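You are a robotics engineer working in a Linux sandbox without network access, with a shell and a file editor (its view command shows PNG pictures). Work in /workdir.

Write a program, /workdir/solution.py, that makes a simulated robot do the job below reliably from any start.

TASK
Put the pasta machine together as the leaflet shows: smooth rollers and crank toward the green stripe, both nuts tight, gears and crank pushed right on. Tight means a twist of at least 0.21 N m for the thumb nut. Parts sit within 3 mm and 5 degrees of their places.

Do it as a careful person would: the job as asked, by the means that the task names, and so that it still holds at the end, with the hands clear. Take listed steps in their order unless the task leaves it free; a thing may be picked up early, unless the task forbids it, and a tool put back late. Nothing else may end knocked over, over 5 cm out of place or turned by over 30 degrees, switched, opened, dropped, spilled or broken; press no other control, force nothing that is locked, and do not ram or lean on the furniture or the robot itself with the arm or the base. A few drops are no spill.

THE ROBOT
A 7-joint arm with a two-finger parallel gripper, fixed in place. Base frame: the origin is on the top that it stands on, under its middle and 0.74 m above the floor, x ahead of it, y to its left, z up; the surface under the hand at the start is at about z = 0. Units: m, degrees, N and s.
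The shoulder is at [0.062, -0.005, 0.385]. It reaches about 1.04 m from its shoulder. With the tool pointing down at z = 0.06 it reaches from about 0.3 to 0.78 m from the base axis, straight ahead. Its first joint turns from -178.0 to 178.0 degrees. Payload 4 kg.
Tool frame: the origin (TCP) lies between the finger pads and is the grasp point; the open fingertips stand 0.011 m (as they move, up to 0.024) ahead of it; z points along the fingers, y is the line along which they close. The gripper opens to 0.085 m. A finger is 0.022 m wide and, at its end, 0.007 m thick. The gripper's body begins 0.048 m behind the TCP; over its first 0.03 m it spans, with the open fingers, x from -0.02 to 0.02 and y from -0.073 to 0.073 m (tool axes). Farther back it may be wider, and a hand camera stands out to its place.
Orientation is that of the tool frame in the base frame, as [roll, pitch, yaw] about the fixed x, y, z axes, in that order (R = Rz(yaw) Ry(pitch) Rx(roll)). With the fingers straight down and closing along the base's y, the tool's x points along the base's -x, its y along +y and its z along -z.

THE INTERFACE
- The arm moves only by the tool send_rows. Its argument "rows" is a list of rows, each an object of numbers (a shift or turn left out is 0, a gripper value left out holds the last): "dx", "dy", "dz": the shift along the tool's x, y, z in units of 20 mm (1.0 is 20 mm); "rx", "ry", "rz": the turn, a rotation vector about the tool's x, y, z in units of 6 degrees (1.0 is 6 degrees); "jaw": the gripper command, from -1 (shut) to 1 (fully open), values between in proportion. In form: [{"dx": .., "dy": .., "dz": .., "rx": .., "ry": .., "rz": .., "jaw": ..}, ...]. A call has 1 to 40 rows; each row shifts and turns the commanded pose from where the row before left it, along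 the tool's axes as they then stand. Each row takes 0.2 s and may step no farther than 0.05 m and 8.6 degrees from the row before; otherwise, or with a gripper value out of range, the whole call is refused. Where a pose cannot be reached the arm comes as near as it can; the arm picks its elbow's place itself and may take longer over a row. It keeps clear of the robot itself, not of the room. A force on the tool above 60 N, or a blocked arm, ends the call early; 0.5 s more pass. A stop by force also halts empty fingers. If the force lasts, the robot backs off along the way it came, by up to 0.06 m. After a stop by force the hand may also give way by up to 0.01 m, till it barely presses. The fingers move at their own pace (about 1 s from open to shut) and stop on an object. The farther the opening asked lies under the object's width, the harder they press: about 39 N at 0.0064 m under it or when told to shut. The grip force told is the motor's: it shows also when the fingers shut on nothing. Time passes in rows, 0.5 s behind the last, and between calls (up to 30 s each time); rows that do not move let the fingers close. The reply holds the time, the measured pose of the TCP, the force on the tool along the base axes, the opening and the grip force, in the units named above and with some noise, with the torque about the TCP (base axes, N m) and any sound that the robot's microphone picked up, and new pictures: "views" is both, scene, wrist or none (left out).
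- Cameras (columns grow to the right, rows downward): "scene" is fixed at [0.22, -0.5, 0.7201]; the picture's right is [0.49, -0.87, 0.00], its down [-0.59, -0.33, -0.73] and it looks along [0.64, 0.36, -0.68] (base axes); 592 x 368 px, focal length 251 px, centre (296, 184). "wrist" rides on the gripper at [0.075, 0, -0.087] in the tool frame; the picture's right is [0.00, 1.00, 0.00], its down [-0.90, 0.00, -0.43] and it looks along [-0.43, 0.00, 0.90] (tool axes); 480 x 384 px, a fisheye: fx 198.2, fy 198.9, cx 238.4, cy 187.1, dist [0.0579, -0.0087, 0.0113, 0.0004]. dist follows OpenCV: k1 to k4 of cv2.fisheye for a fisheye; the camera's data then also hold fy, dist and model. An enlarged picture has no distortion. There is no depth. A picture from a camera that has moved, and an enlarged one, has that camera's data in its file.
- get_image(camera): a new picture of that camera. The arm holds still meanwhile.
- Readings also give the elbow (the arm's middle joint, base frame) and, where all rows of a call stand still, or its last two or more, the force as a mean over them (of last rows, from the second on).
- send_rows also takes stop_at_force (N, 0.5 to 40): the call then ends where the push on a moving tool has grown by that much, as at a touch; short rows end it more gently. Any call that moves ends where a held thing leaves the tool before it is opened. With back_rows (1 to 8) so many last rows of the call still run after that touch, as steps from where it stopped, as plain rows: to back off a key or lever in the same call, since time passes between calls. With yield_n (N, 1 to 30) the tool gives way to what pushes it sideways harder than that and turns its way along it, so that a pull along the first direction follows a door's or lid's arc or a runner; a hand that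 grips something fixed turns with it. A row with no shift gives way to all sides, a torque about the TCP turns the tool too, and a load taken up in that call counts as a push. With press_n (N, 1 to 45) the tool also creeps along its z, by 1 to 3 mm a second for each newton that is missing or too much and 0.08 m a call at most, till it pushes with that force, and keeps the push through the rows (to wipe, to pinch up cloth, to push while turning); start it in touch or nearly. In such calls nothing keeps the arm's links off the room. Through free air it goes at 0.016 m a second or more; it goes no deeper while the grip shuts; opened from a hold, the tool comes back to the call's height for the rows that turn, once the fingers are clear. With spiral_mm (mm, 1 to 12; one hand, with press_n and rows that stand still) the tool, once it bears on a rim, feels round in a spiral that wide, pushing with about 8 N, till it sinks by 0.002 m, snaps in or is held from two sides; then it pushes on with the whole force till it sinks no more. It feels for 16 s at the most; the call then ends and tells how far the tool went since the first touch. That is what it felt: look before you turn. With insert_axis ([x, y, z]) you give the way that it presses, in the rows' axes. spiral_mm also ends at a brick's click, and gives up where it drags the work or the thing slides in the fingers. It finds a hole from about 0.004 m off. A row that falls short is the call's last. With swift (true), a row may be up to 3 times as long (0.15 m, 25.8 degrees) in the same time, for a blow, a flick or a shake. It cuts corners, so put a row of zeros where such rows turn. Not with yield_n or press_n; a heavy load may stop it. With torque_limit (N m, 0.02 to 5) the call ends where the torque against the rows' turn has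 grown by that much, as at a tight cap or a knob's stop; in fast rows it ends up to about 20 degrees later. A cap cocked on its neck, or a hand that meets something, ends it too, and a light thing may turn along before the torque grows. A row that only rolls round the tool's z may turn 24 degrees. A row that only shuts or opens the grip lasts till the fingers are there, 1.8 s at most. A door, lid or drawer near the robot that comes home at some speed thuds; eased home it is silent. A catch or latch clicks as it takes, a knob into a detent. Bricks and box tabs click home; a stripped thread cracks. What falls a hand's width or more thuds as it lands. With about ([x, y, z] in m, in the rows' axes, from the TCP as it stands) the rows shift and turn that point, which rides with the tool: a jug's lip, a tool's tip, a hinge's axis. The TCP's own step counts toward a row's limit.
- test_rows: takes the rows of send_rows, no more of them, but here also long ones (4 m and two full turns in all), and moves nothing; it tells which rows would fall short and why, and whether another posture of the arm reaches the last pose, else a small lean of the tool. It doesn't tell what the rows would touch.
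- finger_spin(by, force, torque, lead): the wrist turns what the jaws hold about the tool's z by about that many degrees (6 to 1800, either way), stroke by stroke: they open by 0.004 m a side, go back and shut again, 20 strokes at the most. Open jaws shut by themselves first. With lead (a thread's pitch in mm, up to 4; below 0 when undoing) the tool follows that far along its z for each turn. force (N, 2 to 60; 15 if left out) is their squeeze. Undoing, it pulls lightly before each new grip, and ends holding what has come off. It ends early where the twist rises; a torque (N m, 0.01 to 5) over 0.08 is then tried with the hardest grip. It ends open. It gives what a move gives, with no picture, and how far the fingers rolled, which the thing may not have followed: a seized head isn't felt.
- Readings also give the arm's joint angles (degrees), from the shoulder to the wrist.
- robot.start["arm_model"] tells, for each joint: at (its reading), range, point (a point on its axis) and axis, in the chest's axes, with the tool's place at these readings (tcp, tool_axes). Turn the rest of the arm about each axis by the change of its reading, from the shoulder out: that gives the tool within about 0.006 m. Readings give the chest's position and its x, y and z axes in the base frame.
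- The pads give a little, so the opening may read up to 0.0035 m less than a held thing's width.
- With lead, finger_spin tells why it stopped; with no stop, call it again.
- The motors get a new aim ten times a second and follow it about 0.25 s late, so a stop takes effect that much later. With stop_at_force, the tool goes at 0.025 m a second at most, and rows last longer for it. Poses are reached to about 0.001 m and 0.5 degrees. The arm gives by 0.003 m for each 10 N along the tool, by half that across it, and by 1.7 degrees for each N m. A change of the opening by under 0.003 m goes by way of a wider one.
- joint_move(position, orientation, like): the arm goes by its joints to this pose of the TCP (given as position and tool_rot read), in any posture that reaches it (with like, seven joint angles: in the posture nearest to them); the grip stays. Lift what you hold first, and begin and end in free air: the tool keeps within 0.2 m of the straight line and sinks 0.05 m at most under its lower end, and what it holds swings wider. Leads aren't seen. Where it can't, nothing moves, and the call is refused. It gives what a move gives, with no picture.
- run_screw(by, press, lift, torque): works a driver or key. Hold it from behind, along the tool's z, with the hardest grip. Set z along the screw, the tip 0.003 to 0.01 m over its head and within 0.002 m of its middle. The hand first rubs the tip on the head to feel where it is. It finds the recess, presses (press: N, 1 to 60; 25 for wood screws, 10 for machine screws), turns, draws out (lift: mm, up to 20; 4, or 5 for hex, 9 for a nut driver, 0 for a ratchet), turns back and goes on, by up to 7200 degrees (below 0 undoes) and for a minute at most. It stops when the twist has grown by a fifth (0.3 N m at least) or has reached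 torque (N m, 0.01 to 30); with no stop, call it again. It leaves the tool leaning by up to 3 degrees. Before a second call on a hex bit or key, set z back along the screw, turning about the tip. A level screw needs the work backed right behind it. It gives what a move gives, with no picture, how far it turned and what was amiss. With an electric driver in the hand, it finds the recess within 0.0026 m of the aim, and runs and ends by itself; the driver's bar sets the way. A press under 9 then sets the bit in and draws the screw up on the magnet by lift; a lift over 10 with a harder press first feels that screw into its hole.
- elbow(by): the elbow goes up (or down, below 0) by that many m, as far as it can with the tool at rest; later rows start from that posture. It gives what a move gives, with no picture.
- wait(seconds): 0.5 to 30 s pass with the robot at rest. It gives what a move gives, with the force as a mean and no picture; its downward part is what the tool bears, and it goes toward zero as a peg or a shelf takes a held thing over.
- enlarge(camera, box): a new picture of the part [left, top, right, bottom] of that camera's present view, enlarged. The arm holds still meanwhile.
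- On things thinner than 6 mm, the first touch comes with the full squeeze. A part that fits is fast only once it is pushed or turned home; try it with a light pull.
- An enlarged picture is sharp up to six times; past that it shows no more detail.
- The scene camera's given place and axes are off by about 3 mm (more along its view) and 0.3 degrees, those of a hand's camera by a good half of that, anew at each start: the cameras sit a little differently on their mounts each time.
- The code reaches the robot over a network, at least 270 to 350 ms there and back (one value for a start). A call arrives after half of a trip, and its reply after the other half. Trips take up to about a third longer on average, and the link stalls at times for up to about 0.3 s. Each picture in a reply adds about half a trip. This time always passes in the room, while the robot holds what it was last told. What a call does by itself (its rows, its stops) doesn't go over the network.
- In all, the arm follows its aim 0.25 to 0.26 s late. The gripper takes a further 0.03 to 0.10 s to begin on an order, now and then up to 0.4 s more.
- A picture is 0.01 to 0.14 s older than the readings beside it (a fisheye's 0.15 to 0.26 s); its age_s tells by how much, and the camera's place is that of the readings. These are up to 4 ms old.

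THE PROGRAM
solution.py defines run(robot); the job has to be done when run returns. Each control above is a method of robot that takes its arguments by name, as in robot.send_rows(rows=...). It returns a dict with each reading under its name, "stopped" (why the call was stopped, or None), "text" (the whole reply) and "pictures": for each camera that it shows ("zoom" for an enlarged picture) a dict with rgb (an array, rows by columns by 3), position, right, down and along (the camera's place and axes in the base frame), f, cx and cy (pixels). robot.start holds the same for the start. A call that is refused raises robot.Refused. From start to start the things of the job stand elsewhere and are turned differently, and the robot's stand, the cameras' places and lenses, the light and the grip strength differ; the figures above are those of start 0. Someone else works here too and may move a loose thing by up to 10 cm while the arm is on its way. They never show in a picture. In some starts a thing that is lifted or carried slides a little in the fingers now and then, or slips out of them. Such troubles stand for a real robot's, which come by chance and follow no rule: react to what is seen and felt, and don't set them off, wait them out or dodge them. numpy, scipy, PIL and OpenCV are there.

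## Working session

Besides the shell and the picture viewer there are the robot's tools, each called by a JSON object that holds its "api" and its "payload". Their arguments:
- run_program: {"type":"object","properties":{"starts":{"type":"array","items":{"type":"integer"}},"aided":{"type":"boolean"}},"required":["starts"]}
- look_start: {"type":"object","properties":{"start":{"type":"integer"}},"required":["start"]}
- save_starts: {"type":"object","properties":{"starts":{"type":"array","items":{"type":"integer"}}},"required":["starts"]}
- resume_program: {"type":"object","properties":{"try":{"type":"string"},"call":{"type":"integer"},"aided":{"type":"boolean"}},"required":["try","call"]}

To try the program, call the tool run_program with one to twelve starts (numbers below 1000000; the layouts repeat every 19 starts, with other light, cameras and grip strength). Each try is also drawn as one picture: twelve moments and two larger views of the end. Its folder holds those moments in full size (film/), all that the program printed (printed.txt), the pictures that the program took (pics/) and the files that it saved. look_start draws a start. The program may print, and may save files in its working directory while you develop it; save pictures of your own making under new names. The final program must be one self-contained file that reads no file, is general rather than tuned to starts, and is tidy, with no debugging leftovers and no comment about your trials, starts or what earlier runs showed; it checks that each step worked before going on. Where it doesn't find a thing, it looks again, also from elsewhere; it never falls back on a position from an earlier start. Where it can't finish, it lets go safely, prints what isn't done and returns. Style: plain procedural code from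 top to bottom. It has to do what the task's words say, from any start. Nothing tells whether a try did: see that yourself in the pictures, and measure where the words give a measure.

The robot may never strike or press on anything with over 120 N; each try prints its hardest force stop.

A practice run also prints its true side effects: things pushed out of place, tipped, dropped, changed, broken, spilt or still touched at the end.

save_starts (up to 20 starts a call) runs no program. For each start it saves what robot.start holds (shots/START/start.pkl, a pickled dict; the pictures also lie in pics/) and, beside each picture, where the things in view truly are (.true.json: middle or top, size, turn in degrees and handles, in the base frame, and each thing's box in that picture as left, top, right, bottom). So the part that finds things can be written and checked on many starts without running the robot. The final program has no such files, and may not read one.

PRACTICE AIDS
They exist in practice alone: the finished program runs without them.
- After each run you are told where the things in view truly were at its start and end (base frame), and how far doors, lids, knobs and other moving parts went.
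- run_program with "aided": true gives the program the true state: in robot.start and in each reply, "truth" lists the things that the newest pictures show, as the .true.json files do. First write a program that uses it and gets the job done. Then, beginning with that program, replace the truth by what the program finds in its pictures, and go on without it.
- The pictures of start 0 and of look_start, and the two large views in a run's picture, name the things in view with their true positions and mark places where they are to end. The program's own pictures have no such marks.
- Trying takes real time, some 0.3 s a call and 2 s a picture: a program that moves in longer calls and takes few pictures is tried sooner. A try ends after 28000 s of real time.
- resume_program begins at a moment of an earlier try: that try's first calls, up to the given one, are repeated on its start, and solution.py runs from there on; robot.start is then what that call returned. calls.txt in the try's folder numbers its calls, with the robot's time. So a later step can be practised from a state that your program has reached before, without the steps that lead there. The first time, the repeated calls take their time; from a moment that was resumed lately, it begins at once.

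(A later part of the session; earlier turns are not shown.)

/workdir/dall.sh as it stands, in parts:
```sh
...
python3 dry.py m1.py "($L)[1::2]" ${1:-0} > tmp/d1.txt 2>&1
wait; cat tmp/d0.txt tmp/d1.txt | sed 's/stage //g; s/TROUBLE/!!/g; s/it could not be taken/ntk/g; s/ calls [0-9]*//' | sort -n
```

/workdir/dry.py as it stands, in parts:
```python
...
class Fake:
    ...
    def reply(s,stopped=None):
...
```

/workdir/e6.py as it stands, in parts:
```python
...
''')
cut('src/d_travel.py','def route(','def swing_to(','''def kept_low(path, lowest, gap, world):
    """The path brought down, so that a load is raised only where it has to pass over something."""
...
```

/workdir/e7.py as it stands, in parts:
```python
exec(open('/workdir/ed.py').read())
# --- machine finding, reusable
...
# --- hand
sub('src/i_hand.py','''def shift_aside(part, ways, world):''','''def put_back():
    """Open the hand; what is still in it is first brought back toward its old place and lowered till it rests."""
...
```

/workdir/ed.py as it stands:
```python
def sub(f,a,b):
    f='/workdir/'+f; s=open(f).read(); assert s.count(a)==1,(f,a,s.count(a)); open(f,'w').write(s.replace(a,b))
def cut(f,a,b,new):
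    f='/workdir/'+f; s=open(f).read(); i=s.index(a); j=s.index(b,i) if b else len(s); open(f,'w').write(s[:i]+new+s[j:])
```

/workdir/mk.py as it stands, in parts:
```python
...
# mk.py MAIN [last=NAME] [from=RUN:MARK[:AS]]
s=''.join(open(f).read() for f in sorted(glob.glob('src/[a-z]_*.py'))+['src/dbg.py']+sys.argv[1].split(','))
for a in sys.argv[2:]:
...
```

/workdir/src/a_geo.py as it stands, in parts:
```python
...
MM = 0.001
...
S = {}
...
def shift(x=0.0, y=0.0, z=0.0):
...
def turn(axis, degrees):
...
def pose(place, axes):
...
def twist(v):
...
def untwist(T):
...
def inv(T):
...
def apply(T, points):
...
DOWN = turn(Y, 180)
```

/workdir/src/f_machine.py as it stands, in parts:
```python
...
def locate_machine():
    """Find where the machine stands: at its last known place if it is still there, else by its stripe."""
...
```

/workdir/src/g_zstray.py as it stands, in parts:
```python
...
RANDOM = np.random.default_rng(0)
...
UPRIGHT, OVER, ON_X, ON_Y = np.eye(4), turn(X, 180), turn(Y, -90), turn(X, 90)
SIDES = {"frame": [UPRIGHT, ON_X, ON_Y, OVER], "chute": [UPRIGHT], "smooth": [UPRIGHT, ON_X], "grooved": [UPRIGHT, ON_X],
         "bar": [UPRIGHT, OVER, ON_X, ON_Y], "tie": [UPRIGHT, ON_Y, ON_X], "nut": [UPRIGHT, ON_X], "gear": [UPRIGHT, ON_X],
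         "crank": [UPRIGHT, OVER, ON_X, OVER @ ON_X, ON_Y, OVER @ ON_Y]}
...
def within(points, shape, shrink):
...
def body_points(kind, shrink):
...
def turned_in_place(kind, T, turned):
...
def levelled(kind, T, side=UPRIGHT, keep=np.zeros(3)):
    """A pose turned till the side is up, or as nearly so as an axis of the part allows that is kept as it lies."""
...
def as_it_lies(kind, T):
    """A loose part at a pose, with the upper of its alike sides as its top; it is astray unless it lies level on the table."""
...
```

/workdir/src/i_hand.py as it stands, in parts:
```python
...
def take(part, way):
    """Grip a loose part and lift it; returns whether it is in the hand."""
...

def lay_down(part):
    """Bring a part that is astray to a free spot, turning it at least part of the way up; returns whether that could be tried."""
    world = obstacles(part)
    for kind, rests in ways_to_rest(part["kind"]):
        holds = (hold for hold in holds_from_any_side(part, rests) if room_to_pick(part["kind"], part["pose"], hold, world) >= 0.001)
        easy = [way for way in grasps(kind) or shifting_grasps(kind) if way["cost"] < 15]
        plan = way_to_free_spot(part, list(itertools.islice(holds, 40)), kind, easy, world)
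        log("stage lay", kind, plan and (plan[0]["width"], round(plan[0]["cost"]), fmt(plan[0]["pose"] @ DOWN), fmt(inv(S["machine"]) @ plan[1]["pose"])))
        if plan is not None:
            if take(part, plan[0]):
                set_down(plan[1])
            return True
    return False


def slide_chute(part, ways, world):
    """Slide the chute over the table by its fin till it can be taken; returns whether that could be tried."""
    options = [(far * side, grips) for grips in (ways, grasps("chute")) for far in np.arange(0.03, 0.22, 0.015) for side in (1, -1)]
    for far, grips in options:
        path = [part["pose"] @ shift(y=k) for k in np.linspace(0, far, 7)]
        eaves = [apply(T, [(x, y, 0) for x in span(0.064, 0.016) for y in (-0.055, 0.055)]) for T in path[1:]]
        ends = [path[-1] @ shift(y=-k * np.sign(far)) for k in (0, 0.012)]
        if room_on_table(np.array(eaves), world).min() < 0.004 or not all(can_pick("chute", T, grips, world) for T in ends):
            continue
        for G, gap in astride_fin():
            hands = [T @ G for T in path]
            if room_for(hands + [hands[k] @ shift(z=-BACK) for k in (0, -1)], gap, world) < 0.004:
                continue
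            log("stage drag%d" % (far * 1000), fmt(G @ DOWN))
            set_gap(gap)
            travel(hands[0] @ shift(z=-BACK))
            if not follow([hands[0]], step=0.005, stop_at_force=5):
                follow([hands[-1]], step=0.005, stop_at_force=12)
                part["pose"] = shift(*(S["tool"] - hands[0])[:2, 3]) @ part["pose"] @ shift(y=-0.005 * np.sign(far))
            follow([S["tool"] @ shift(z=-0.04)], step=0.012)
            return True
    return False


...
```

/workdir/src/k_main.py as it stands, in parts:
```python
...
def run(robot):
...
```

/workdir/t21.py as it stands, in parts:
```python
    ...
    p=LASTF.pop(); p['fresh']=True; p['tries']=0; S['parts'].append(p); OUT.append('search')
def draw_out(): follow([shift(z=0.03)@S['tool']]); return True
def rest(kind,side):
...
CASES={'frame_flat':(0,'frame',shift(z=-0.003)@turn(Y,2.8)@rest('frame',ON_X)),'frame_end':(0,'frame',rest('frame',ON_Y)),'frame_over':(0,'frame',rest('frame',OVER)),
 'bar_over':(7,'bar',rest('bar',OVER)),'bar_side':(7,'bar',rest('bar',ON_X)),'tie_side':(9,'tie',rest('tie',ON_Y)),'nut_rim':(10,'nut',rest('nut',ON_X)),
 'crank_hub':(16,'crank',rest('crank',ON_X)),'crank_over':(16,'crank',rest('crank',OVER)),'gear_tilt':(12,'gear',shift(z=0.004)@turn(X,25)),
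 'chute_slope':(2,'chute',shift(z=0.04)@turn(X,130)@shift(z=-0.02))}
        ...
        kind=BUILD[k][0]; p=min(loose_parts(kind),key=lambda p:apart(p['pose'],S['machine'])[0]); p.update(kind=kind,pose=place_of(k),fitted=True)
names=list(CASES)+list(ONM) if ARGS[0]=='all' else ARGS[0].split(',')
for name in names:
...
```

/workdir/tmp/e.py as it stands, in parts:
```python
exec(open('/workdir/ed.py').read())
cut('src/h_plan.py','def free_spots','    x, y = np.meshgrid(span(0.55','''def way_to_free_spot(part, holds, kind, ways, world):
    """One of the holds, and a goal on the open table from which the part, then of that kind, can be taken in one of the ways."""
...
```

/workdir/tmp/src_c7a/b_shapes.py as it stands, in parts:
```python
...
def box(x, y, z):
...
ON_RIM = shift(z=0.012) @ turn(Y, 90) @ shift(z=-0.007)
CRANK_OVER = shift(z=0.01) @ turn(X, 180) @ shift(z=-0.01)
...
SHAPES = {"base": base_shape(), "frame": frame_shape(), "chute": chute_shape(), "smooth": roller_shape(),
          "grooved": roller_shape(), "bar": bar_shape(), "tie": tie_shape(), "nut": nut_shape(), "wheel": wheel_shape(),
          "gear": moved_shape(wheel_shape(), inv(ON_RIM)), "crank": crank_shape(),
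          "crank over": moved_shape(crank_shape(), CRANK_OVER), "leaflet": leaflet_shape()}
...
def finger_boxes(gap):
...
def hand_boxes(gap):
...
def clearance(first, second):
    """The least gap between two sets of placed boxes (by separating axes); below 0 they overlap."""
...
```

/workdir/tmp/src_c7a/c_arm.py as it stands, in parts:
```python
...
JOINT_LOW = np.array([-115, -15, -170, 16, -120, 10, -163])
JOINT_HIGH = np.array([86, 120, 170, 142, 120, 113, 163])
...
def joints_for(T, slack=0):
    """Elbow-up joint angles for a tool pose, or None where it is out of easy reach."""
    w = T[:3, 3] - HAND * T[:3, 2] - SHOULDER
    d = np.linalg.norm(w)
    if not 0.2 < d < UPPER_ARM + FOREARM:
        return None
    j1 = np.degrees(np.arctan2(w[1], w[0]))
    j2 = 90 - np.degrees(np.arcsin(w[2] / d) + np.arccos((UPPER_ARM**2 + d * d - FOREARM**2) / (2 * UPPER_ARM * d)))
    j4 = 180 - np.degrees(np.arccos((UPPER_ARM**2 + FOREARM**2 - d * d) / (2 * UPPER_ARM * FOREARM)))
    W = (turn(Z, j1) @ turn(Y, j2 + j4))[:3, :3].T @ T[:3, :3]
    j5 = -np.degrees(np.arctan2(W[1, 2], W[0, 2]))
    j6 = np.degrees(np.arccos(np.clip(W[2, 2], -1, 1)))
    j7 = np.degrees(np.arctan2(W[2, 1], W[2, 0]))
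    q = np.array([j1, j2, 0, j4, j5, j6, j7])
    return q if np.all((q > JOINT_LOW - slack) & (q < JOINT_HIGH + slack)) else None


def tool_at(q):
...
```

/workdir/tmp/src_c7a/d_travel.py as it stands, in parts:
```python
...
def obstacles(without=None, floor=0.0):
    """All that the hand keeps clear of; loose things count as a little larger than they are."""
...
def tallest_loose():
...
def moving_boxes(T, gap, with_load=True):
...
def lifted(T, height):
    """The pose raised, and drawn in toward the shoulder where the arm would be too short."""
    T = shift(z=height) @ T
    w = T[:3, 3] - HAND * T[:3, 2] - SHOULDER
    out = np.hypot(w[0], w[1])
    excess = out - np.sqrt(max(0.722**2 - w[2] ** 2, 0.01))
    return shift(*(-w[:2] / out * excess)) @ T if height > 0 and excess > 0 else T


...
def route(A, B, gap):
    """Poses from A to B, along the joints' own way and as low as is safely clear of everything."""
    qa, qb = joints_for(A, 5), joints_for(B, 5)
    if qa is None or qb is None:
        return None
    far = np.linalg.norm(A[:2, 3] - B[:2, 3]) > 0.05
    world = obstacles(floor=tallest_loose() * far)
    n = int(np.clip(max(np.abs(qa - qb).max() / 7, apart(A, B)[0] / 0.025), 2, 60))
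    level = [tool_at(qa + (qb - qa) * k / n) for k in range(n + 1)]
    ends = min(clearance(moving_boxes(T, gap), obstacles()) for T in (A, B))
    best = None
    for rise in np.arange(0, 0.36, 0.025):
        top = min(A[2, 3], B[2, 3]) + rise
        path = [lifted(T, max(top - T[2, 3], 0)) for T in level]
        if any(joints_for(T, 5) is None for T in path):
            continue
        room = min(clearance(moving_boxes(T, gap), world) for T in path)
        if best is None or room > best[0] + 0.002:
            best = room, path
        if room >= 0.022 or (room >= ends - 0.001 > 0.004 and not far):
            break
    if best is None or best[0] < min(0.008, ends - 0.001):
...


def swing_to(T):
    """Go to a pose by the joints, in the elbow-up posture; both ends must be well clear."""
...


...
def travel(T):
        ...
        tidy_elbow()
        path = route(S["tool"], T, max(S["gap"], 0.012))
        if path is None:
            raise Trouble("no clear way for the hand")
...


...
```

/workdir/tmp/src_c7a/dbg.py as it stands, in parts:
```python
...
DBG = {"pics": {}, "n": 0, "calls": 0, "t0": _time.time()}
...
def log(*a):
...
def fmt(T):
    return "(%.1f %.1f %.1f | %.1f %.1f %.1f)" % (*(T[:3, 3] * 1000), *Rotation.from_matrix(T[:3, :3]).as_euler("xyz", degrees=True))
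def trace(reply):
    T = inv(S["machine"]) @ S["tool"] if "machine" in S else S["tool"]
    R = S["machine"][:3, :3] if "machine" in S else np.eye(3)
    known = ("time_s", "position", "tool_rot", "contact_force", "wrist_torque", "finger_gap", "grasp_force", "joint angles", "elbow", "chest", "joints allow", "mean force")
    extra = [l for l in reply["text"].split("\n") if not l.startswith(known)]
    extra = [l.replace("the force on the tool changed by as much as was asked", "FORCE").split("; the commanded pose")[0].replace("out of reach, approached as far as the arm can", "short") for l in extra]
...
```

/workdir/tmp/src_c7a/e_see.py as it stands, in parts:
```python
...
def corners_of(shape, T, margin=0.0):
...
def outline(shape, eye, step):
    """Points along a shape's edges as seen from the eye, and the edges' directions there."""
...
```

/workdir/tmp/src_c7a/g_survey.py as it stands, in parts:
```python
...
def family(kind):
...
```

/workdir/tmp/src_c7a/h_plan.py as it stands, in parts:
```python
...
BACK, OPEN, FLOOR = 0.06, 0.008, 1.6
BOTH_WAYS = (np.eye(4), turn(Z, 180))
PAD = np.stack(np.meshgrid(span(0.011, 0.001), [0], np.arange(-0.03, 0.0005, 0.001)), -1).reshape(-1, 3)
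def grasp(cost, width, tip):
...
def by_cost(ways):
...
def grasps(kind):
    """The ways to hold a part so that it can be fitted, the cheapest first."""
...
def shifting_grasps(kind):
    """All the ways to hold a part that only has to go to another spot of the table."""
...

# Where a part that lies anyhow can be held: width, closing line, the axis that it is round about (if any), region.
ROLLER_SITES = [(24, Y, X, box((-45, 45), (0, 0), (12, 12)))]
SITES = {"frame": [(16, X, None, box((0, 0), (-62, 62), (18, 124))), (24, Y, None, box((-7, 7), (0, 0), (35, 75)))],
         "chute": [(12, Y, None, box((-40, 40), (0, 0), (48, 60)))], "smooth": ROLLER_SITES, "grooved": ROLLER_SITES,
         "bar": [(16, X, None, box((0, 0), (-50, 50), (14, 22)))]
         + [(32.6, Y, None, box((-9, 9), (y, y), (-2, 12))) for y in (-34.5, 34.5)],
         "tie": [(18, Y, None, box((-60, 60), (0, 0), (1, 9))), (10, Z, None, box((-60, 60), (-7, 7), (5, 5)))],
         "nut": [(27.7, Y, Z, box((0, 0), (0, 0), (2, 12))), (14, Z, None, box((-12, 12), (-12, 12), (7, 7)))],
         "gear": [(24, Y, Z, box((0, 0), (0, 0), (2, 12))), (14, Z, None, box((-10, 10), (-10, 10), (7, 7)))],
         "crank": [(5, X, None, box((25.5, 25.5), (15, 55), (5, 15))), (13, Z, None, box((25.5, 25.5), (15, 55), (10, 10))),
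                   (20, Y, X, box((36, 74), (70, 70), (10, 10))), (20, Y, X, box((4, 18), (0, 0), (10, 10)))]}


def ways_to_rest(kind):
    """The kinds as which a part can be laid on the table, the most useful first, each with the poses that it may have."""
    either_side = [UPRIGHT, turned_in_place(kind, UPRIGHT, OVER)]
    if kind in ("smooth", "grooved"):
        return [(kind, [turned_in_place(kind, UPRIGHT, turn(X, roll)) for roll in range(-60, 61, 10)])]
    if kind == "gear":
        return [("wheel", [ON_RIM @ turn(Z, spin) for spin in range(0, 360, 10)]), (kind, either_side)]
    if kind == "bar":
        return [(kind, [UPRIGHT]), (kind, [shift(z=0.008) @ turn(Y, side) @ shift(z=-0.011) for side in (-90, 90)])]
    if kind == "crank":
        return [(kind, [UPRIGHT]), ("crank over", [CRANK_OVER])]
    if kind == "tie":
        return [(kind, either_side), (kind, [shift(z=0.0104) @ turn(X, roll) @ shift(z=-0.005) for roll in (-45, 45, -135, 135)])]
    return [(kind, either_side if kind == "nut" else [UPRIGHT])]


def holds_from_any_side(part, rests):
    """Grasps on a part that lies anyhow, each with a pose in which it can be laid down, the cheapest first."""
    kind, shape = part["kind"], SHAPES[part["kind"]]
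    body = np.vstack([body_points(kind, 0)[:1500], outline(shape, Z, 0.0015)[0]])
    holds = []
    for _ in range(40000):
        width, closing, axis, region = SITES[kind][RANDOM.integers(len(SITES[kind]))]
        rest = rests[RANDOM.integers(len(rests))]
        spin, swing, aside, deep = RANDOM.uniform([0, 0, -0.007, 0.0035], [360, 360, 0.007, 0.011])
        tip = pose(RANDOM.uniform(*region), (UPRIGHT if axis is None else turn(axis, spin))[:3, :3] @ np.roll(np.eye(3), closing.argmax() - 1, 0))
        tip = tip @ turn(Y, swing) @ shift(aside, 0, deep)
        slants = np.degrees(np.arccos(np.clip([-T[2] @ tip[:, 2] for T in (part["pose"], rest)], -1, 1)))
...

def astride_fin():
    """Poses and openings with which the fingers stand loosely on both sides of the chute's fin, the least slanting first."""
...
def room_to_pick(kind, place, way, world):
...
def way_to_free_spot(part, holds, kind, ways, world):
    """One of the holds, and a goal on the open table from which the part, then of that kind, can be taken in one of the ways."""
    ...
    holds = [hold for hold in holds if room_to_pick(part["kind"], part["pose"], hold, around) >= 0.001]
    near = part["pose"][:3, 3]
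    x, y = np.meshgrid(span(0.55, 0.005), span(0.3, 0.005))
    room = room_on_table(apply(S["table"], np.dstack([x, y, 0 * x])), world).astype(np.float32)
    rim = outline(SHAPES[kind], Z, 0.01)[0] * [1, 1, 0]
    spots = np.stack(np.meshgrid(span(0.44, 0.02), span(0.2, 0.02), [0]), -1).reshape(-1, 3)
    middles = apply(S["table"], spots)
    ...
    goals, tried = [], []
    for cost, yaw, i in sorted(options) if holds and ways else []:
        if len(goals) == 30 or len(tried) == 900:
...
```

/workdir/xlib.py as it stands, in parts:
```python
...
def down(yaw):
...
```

```bash
cd /workdir && cat > tmp/p2.py <<'E'
import sys
sys.argv=['x','bar_shafts,gear_plate','[1,20,39,5]']
src=open('t21.py').read().replace("names=list(CASES)","""
_route=route
def route(A,B,gap):
    r=_route(A,B,gap)
    if r is None:
        qa,qb=joints_for(A,5),joints_for(B,5); print('NOROUTE held',bool(S['held']),fmt(inv(S['machine'])@A@DOWN),fmt(inv(S['machine'])@B@DOWN),None if qa is None else qa.round(),None if qb is None else qb.round())
        world=obstacles(floor=tallest_loose()); print('  ends',[round(clearance(moving_boxes(T,gap),obstacles())*1000,1) for T in (A,B)],'tall',tallest_loose())
        level=[tool_at(qa+(qb-qa)*k/20) for k in range(21)]
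        for rise in np.arange(0,0.36,0.05):
            top=min(A[2,3],B[2,3])+rise; path=[lifted(T,max(top-T[2,3],0)) for T in level]
            print('   %.2f'%top,' '.join('ik' if joints_for(T,5) is None else '%d'%(1000*clearance(moving_boxes(T,gap),world)) for T in path))
    return r
names=list(CASES)""")
exec(src)
E
timeout 500 python3 tmp/p2.py 2>&1 | cut -c1-200
```

```text
NOROUTE held False (31.1 187.4 330.0 | 0.0 -0.0 -45.0) (-167.8 -34.5 145.2 | 0.0 55.7 180.0) [ 40.  16.   0. 103.   0.  61. 140.] [ -59.   56.    0.  139.  -86.   53. -162.]
  ends [40.0, np.float64(35.3)] tall 0.128
   0.15 40 40 40 40 40 40 40 40 40 40 36 40 25 11 2 12 7 -1 0 -3 -4
   0.20 40 40 40 40 40 40 40 40 40 40 36 40 25 12 5 19 18 23 30 38 ik
   0.25 40 40 40 40 40 40 40 40 40 40 40 40 40 40 40 40 39 40 40 40 ik
   0.30 40 40 40 40 40 40 40 40 40 40 40 40 40 40 40 40 40 40 40 ik 40
   0.35 40 40 40 40 40 40 40 40 40 40 40 40 40 40 40 40 40 40 ik ik 40
   0.40 40 40 40 40 40 40 40 40 40 40 40 40 40 40 40 40 40 40 ik 40 40
   0.45 40 40 40 40 40 40 40 40 40 40 40 40 40 40 40 40 40 ik ik 40 40
   0.50 40 40 40 40 40 40 40 40 40 40 40 40 40 40 40 40 40 ik 40 40 40
NOROUTE held False (31.1 187.4 330.0 | 0.0 -0.0 -45.0) (-163.9 -34.5 144.6 | 0.0 55.0 180.0) [ 40.  16.   0. 103.   0.  61. 140.] [ -58.   55.    0.  140.  -88.   53. -162.]
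  ends [40.0, np.float64(31.5)] tall 0.128
   0.14 40 40 40 40 40 40 40 40 40 40 36 40 29 9 3 12 6 -2 0 -3 -5
   0.19 40 40 40 40 40 40 40 40 40 40 36 40 29 9 6 17 17 20 26 37 ik
   0.24 40 40 40 40 40 40 40 40 40 40 40 40 40 40 40 40 37 40 40 ik ik
   0.29 40 40 40 40 40 40 40 40 40 40 40 40 40 40 40 40 40 40 40 ik 40
   0.34 40 40 40 40 40 40 40 40 40 40 40 40 40 40 40 40 40 40 ik 40 40
   0.39 40 40 40 40 40 40 40 40 40 40 40 40 40 40 40 40 40 40 ik 40 40
   0.44 40 40 40 40 40 40 40 40 40 40 40 40 40 40 40 40 40 ik 40 40 40
   0.49 40 40 40 40 40 40 40 40 40 40 40 40 40 40 40 40 40 ik 40 40 40
NOROUTE held True (-117.9 -34.5 143.3 | -0.0 -52.0 -0.0) (-176.8 -25.5 57.9 | 0.0 38.0 180.0) [ -46.   53.    0.  142. -100.   53.   18.] [ -47.   60.    0.  142. -114.   42. -146.]
  ends [np.float64(1.1), np.float64(30.0)] tall 0.02
   0.06 1 0 0 -2 -6 -11 -6 -3 -6 -7 -2 -5 -2 8 17 21 17 15 12 11 9
   0.11 1 0 0 -2 -6 -11 -6 -3 -5 -5 0 0 6 12 15 19 23 28 33 39 40
   0.16 5 4 4 0 1 5 11 18 23 25 27 29 31 33 35 37 40 40 40 40 ik
   0.21 27 29 31 33 35 37 39 40 40 40 40 40 40 40 40 40 40 40 ik ik 40
   0.26 40 40 40 40 40 40 40 40 40 40 40 40 40 40 40 40 ik ik 40 40 40
   0.31 40 40 40 40 40 40 40 40 40 40 40 40 40 40 ik ik ik 40 40 40 40
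   0.36 40 40 40 40 40 40 40 40 40 40 40 40 40 ik ik ik 40 40 40 40 40
   0.41 40 40 40 40 40 40 40 40 40 40 40 40 ik ik ik 40 40 40 40 40 40
bar_shafts 1:FAIL no clear way for the hand[bar-,bar]11s 1:FAIL no clear way for the hand[bar-,bar]12s 1:FAIL no clear way for the hand[bar-,bar]9s 5:ok[bar,s]5s
NOROUTE held True (-115.1 20.6 63.9 | -0.0 55.3 177.3) (-167.1 -123.9 63.0 | -20.8 -32.9 -168.4) [ -36.   73.    0.  138. -118.   66. -147.] [-4. 71.  0. 61. 15. 83. 47.]
  ends [np.float64(1.5), np.float64(20.7)] tall 0.02
   0.06 1 -13 -18 -22 -20 -22 -22 -22 -23 -24 -22 -26 -31 -25 -17 -23 -16 -12 -7 0 12
   0.11 -3 -19 -21 -19 -18 -20 -21 -22 -25 -30 -32 -29 -26 -24 -17 -21 -14 -4 11 29 37
   0.16 -4 -15 -3 -4 -9 -9 -16 -17 -20 -21 -18 -11 -4 6 12 11 10 26 34 40 40
   0.21 ik 26 31 38 29 24 19 11 17 19 20 29 39 40 28 40 40 40 40 40 40
   0.26 ik ik 40 40 40 40 40 40 40 40 40 40 40 40 40 40 40 40 40 40 40
   0.31 40 ik ik 40 40 40 40 40 40 40 40 40 40 40 40 40 40 40 40 40 40
   0.36 40 40 ik 40 40 40 40 40 40 40 40 40 40 40 40 40 40 40 40 40 40
   0.41 40 40 40 ik 40 40 40 40 40 40 40 40 40 40 40 40 ik ik ik ik ik
gear_plate 1:FAIL it could not be taken[wheel-,gear-]7s 1:ok[wheel,s,wheel]7s 1:FAIL it could not be taken[wheel-,gear-]7s 5:FAIL no clear way for the hand[wheel]4s
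```

```bash
cd /workdir && cat > e8.py <<'E'
exec(open('/workdir/ed.py').read())
sub('src/d_travel.py','''    """The pose raised, and drawn in toward the shoulder where the arm would be too short."""''','''    """The pose raised, and moved in or out where the arm would be too short or too tightly folded."""''')
sub('src/d_travel.py','''    excess = out - np.sqrt(max(0.722**2 - w[2] ** 2, 0.01))
    return shift(*(-w[:2] / out * excess)) @ T if height > 0 and excess > 0 else T
''','''    within_reach = np.clip(out, *np.sqrt(np.maximum(np.array([0.27, 0.722]) ** 2 - w[2] ** 2, 0.01)))
    return shift(*w[:2] * (within_reach / out - 1)) @ T if height > 0 else T
''')
sub('src/d_travel.py','''        room = min(clearance(moving_boxes(T, gap), world) for T in path)
''','''        legs = [T @ twist(untwist(inv(T) @ over) * k) for T, over in ((A, path[0]), (B, path[-1])) for k in (0.25, 0.5, 0.75)]
        if min(clearance(moving_boxes(T, gap), things) for T in legs) < min(ends, 0.003) - 0.002:
            continue
        room = min(clearance(moving_boxes(T, gap), world) for T in path)
''')
sub('src/d_travel.py','''    world = obstacles(floor=tallest_loose() * far)
''','''    things, world = obstacles(), obstacles(floor=tallest_loose() * far)
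''')
sub('src/d_travel.py','''clearance(moving_boxes(T, gap), obstacles()) for T in (A, B))''','''clearance(moving_boxes(T, gap), things) for T in (A, B))''')
sub('src/c_arm.py','''    return q if np.all((q > JOINT_LOW - slack) & (q < JOINT_HIGH + slack)) else None''','''    slack = slack * np.array([1, 1, 1, 1, 4, 1, 1])
    return q if np.all((q > JOINT_LOW - slack) & (q < JOINT_HIGH + slack)) else None''')
cut('src/h_plan.py','# Where a part that lies anyhow','def astride_fin','''# Where a part that lies anyhow can be held: width, closing line, the axis that it is round about (if any), region.
ROLLER_SITES = [(24, Y, X, box((-45, 45), (0, 0), (12, 12)))]
SITES = {"frame": [(16, X, None, box((0, 0), (-62, 62), (18, 124)))]
         + [(width, Y, None, box((-7, 7), (y, y), (30, 80))) for width, y in ((24, 0), (24, 0), (14, -55), (14, 55))],
         "chute": [(12, Y, None, box((-50, 50), (0, 0), (48, 62)))], "smooth": ROLLER_SITES, "grooved": ROLLER_SITES,
         "bar": [(16, X, None, box((0, 0), (-50, 50), (14, 25)))]
         + [(width, Y, None, box((-9, 9), (y, y), (-2, 12))) for width, y in ((51.6, 0), (32.6, -34.5), (32.6, 34.5))],
         "tie": [(18, Y, None, box((-60, 60), (0, 0), (1, 9))), (10, Z, None, box((-60, 60), (-7, 7), (5, 5)))],
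         "nut": [(27.7, Y, Z, box((0, 0), (0, 0), (2, 12))), (14, Z, None, box((-12, 12), (-12, 12), (7, 7)))],
         "gear": [(24, Y, Z, box((0, 0), (0, 0), (2, 12))), (14, Z, None, box((-10, 10), (-10, 10), (7, 7)))],
         "crank": [(5, X, None, box((25.5, 25.5), (15, 55), (5, 15))), (13, Z, None, box((25.5, 25.5), (15, 55), (10, 10))),
                   (20, Y, X, box((36, 74), (70, 70), (10, 10))), (20, Y, X, box((4, 18), (0, 0), (10, 10)))]}


def resting(kind, axis, angles):
    """Poses in which a part, turned by each angle about the axis, just touches the table under its middle."""
    poses = [turned_in_place(kind, UPRIGHT, turn(axis, angle)) for angle in angles]
    return [shift(z=-corners_of(SHAPES[kind], T)[:, 2].min()) @ T for T in poses]


def ways_to_rest(kind):
    """The kinds as which a part can be laid on the table, the most useful first, each with the poses to let it go in."""
    if kind in ("smooth", "grooved"):
        return [(kind, [turned_in_place(kind, UPRIGHT, turn(X, roll)) for roll in range(-60, 61, 10)])]
    if kind == "gear":
        return [("wheel", [ON_RIM @ turn(Z, spin) for spin in range(0, 360, 10)]), (kind, resting(kind, X, (0, 180)))]
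    if kind == "crank":
        return [(kind, [UPRIGHT]), ("crank over", [CRANK_OVER])]
    angles = {"bar": (0, 0, 12, -12), "tie": (0, 0, 180, 180, 45, -45, 135, -135), "nut": (0, 180)}.get(kind, [0])
    return [(kind, resting(kind, Y if kind == "bar" else X, angles))]


def holds_from_any_side(kind, T, rests):
    """Grasps on a part that lies anyhow, each with a pose in which it can be let go, the cheapest first."""
    shape = SHAPES[kind]
    body = np.vstack([body_points(kind, 0)[:1500], outline(shape, Z, 0.0015)[0]])
    holds = []
    for _ in range(40000):
        width, closing, axis, region = SITES[kind][RANDOM.integers(len(SITES[kind]))]
        rest = rests[RANDOM.integers(len(rests))]
        spin, swing, aside, deep = RANDOM.uniform([0, 0, -0.007, 0.0035], [360, 360, 0.007, 0.011])
        axes = (UPRIGHT if axis is None else turn(axis, spin))[:3, :3] @ np.roll(np.eye(3), closing.argmax() - 1, 0)
        tip = pose(RANDOM.uniform(*region), axes) @ turn(Y, swing) @ shift(aside, 0, deep)
        slants = np.degrees(np.arccos(np.clip([-place[2] @ tip[:, 2] for place in (T, rest)], -1, 1)))
        if slants.max() > (85 if kind in ("frame", "chute") else 60):
            continue
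        way = grasp(np.hypot(*slants) * 0.7, width, tip)
        fingers = np.array(finger_boxes(way["width"] + OPEN))
        higher = max(FLOOR * MM - corners_of({"boxes": fingers}, rest @ way["pose"])[:, 2].min(), 0)
        bearing = np.all([within(apply(tip, PAD + Y * side * (width / 2 - 1.2) * MM), shape, 0) for side in (-1, 1)], axis=0)
        if higher > 0.014 or bearing.sum() < 25:
            continue
        points = apply(inv(way["pose"]), body)[:, None]
        fingers = np.vstack([finger_boxes(way["width"] + OPEN / 2), hand_boxes(way["width"] + OPEN)[-6:]])
        if np.all((points > fingers[:, 0] - 0.001) & (points < fingers[:, 1] + 0.001), axis=2).any():
            continue
        lever = np.linalg.norm(apply(tip, PAD[bearing].mean(0)) - body[:1500].mean(0))
        cost = way["cost"] + 2500 / bearing.sum() + 700 * lever + 3000 * higher + 10 * (np.abs(rest[2, :3]).max() < 0.9)
        holds += [dict(way, cost=cost, pose=way["pose"] @ turned, lying=shift(z=higher) @ rest) for turned in BOTH_WAYS]
        if len(holds) > 1500:
            break
    clear = [hold for hold in holds if corners_of({"boxes": hand_boxes(hold["width"])}, hold["lying"] @ hold["pose"])[:, 2].min() > 0.001]
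    return by_cost(clear)


''')
sub('src/h_plan.py','''    near = part["pose"][:3, 3]
''','''    if not holds or not ways:
        return None
    near = part["pose"][:3, 3]
''')
sub('src/h_plan.py','''    rim = outline(SHAPES[kind], Z, 0.01)[0] * [1, 1, 0]
''','''    rim = apply(holds[0].get("lying", UPRIGHT), outline(SHAPES[part["kind"]], Z, 0.01)[0]) * [1, 1, 0]
''')
sub('src/h_plan.py','sorted(options) if holds and ways else []:','sorted(options):')
cut('src/i_hand.py','def lay_down(part):','def slide_chute','''def lay_down(part):
    """Bring a part that is astray to a free spot, right way up or else on a side from which it can be set right."""
    world, kind = obstacles(part), part["kind"]
    options = ways_to_rest(kind) + [(None, [rest]) for rest in resting(kind, Y, (-90, 90)) if kind in ("frame", "bar")]
    for name, rests in options:
        holds = holds_from_any_side(kind, part["pose"], rests)
        holds = list(itertools.islice((hold for hold in holds if room_to_pick(kind, part["pose"], hold, world) >= 0.001), 40))
        if name is not None:
            onward = [way for way in grasps(name) or shifting_grasps(name) if way["cost"] < 15]
        else:
            onward = holds and [dict(hold, pose=rests[0] @ hold["pose"]) for hold in holds_from_any_side(kind, rests[0], options[0][1])[:10]]
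        plan = way_to_free_spot(part, holds, name or kind, onward, world)
        log("stage lay", name, len(holds), plan and (plan[0]["width"], round(plan[0]["cost"]), fmt(plan[0]["pose"] @ DOWN), fmt(inv(S["machine"]) @ plan[1]["pose"])))
        if plan is not None:
            if take(part, plan[0]):
                set_down(plan[1])
            return True
    return False


''')
sub('t21.py',"def draw_out():","""_set_down=set_down
def set_down(goal):
    part=S['held']; _set_down(goal); k=family(part['kind']); T=part['pose']
    if part['astray']:
        side=max(SIDES[k]+[OVER@s for s in SIDES[k]],key=lambda s:s[2,:3]@T[2,:3]+0.1*abs(s[2,2])); T=levelled(k,T,side)
        if k not in('smooth','grooved','nut','gear'): part.update(as_it_lies(k,shift(z=-corners_of(SHAPES[k],T)[:,2].min())@T))
def draw_out():""")
E
python3 e8.py; (timeout 570 python3 t21.py frame_flat,frame_end,frame_over,bar_over,bar_side,tie_side "[0,1,21]" > tmp/o1.txt 2>&1 &
timeout 570 python3 t21.py nut_rim,crank_hub,crank_over,gear_tilt,chute_slope,bar_shafts,nut_plate,gear_plate "[0,1,21]" > tmp/o2.txt 2>&1; wait); cat tmp/o1.txt tmp/o2.txt
```

```text
frame_flat 0:ok[frame]9s 1:ok[frame-,None,s,frame]32s 2:ok[frame]11s
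frame_end 0:ok[frame]13s 1:ok[]1s 2:ok[frame]11s
frame_over 0:FAIL it could not be taken[frame-,None-,None-,bar*,s,frame-,None-,None-,gear*,s,frame-,]90s 1:FAIL no clear way for the hand[frame-,None-,None-,smooth*,s,frame-,None-,None-,nut*,s,frame]74s 2:FAIL it could not be taken[frame-,None-,None-,bar-,crank-,grooved*,s,frame-,None-,None-]72s
bar_over 0:ok[bar-,None,s,bar]26s 1:FAIL no clear way for the hand[bar-,None]17s 2:FAIL no clear way for the hand[bar-,None-,None]21s
bar_side 0:ok[bar-,None,s,bar]30s 1:ok[bar-,None,s,bar]30s 2:ok[bar]9s
tie_side 0:ok[tie]5s 1:ok[tie]6s 2:ok[tie]6s
nut_rim 0:ok[nut]6s 1:ok[nut-,gear*,s,nut,s]14s 2:ok[nut]7s
crank_hub 0:ok[crank]6s 1:ok[crank-,crank]13s 2:ok[crank]6s
crank_over 0:ok[]0s 1:ok[crank*]1s 2:ok[crank*]1s
gear_tilt 0:ok[wheel-,gear]12s 1:ok[wheel,s,wheel]10s 2:ok[wheel]6s
chute_slope 0:FAIL it could not be taken[chute-,bar*,s,chute-,gear*,s,chute-,smooth*,s,chute-,nut*,s,]19s 1:FAIL it could not be taken[chute-,bar*,s,chute-,nut*,s,chute-,smooth*,s,chute-,tie*,s,c]16s 2:FAIL it could not be taken[chute-,bar*,s,chute-,smooth*,s,chute-,nut*,s,chute-,smooth-,]22s
bar_shafts 0:ok[bar-,None-,None,s,bar]39s 1:FAIL no clear way for the hand[bar-,None-,None]27s 2:FAIL no clear way for the hand[bar-,None-,None,s,bar]35s
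nut_plate 0:FAIL it could not be taken[nut-,crank*,s,nut-]4s 1:ok[nut]3s 2:ok[nut]3s
gear_plate 0:FAIL no clear way for the hand[wheel]5s 1:FAIL no clear way for the hand[wheel]5s 2:FAIL no clear way for the hand[wheel]5s
```

```bash
cd /workdir
sed -i "s/^sys.argv=.*/sys.argv=['x','gear_plate,bar_shafts','[1,21]']/" tmp/p2.py; timeout 400 python3 tmp/p2.py 2>&1 | cut -c1-200
```

```text
NOROUTE held False (-18.5 237.0 330.0 | 0.0 -0.0 -45.0) (-170.0 20.4 68.1 | 0.0 53.9 179.6) [ 40.  16.   0. 103.   0.  61. 140.] [ -48.   70.    0.  137. -106.   57. -147.]
  ends [40.0, 40.0] tall 0.028000000000000004
   0.07 40 40 40 40 28 18 18 19 26 27 31 32 37 11 1 4 11 -12 -3 22 17
   0.12 40 40 40 40 28 18 18 19 26 27 31 32 37 11 1 4 11 -12 -1 5 36
   0.17 40 40 40 40 28 18 18 19 26 27 31 32 37 11 6 12 16 7 10 19 ik
   0.22 40 40 40 40 28 18 18 19 26 32 40 40 40 40 40 40 40 40 40 40 ik
   0.27 40 40 40 40 38 33 35 38 40 40 40 40 40 40 40 40 40 40 40 ik 40
   0.32 40 40 40 40 40 40 40 40 40 40 40 40 40 40 40 40 40 40 40 ik 40
   0.37 40 40 40 40 40 40 40 40 40 40 40 40 40 40 40 40 40 40 ik 40 40
   0.42 40 40 40 40 40 40 40 40 40 40 40 40 40 40 40 40 40 40 ik 40 40
gear_plate 1:FAIL it could not be taken[wheel-,gear-]8s 2:FAIL no clear way for the hand[wheel]5s
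NOROUTE held False (31.1 187.4 330.0 | 0.0 -0.0 -45.0) (-170.0 -34.5 144.4 | 0.0 57.5 180.0) [ 40.  16.   0. 103.   0.  61. 140.] [ -61.   57.    0.  139.  -85.   55. -161.]
  ends [40.0, np.float64(37.4)] tall 0.128
   0.14 40 40 40 40 40 40 40 40 40 40 32 40 19 10 5 10 6 0 -1 -3 -5
   0.19 40 40 40 40 40 40 40 40 40 40 32 40 19 13 6 22 21 23 32 37 ik
   0.24 40 40 40 40 40 40 40 40 40 40 40 40 40 40 40 40 38 40 40 40 ik
   0.29 40 40 40 40 40 40 40 40 40 40 40 40 40 40 40 40 40 40 40 ik 40
   0.34 40 40 40 40 40 40 40 40 40 40 40 40 40 40 40 40 40 40 ik ik 40
   0.39 40 40 40 40 40 40 40 40 40 40 40 40 40 40 40 40 40 40 ik 40 40
   0.44 40 40 40 40 40 40 40 40 40 40 40 40 40 40 40 40 40 ik ik 40 40
   0.49 40 40 40 40 40 40 40 40 40 40 40 40 40 40 40 40 40 ik 40 40 40
NOROUTE held True (-265.2 -94.7 59.9 | 0.0 -18.4 -150.0) (-282.9 -78.5 52.6 | 0.0 59.6 150.0) [-10.  49.   0. 117.  52.  24.  35.] [ -71.   78.    0.  135. -110.   67. -144.]
  ends [np.float64(30.0), np.float64(31.1)] tall 0.02
   0.05 10 1 0 0 0 -3 -5 -18 -32 -19 4 26 17 32 38 38 34 40 33 23 11
   0.10 40 40 40 40 40 40 19 -6 -14 -18 4 32 21 33 39 39 37 40 40 40 40
   0.15 40 40 40 40 40 40 40 32 -14 -18 4 36 40 40 40 40 40 40 40 40 40
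   0.20 40 40 40 40 40 40 40 32 -14 -18 4 36 40 40 40 40 40 40 40 40 ik
   0.25 40 40 40 40 40 40 40 32 -14 -18 4 36 40 40 40 40 40 40 40 ik ik
   0.30 40 40 40 40 40 40 40 32 -14 -18 4 36 40 40 40 40 40 40 ik ik 40
   0.35 40 40 40 40 40 40 40 32 -14 -18 4 36 40 40 40 40 40 40 ik 40 40
   0.40 40 40 40 40 40 40 40 32 -14 -18 4 36 40 40 40 40 40 ik 40 40 40
bar_shafts 1:FAIL no clear way for the hand[bar-,None-,None]27s 2:FAIL no clear way for the hand[bar-,None-,None,s,bar]44s
```

```bash
cd /workdir && cat > e9.py <<'E'
exec(open('/workdir/ed.py').read())
sub('src/d_travel.py','''def swing_to(T):''','''def detour(A, B, gap):
    """Poses from A to B by way of a high pose near each of them, with the hand pointing down."""
    stops = []
    for T in (A, B):
        q = joints_for(T, 5)
        options = [] if q is None else [tool_at([q[0] + swing, 17, 0, 100, 0, 63, q[6] * share])
                                        for swing in (0, 25, -25, 50, -50) for share in (0.95, 0.5)]
        stops += itertools.islice((stop for stop in options if route(T, stop, gap)), 1)
    legs = [route(P, Q, gap) for P, Q in zip([A] + stops, stops + [B])]
    return sum(legs, []) if all(legs) else None


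def swing_to(T):''')
sub('src/d_travel.py','''        path = route(S["tool"], T, max(S["gap"], 0.012))
''','''        gap = max(S["gap"], 0.012)
        path = route(S["tool"], T, gap) or detour(S["tool"], T, gap)
''')
E
python3 e9.py; (timeout 570 python3 t21.py bar_over,bar_shafts "[1,21]" > tmp/o1.txt 2>&1; timeout 100 python3 t21.py gear_plate "[0,1,21]" >> tmp/o1.txt 2>&1) &
cd /workdir; timeout 560 python3 dry.py m1.py "range(0,19,2)" 3 2>&1 | sed 's/stage //g; s/ calls [0-9]*//' > tmp/o2.txt; wait; cat tmp/o1.txt tmp/o2.txt
```

```text
bar_over 1:ok[bar-,None,s,bar]36s 2:ok[bar-,None-,None,s,bar]42s
bar_shafts 1:ok[bar-,None-,None,s,bar]46s 2:ok[bar-,None-,None,s,bar]54s
gear_plate 0:ok[wheel]8s 1:FAIL it could not be taken[wheel-,gear-]10s 2:FAIL no clear way for the hand[wheel]9s
0 cpu 22 sim 899 chute: chute None; bar; drag-105
2 cpu 25 sim 1022 chute: chute | roller1: tie | nut1: nut | nut2: nut | crank: crank
4 cpu 17 sim 820 
6 cpu 26 sim 939 roller1: tie | roller2: smooth | nut1: nut
8 cpu 19 sim 880 nut1: nut
10 cpu 21 sim 942 chute: chute None; drag105 | tie: tie | crank: crank
12 cpu 28 sim 995 chute: chute | roller1: tie | nut2: nut | crank: crank
14 cpu 22 sim 911 chute: chute None; drag-194 | roller1: tie | nut2: nut
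16 cpu 21 sim 848 nut2: nut
18 cpu 19 sim 964 chute: chute | roller1: tie | crank: crank
```

```bash
cd /workdir && python3 - <<'E'
exec(open('/workdir/ed.py').read())
sub('src/dbg.py','''def trace(reply):
''','''def trace(reply):
    if reply["time_s"] > 3800 and not DBG.get("late"):
        DBG["late"] = True
        raise TimeoutError
''')
E
python3 mk.py m1.py && cp -r src tmp/src_c7b
```

```text
(no output)
```

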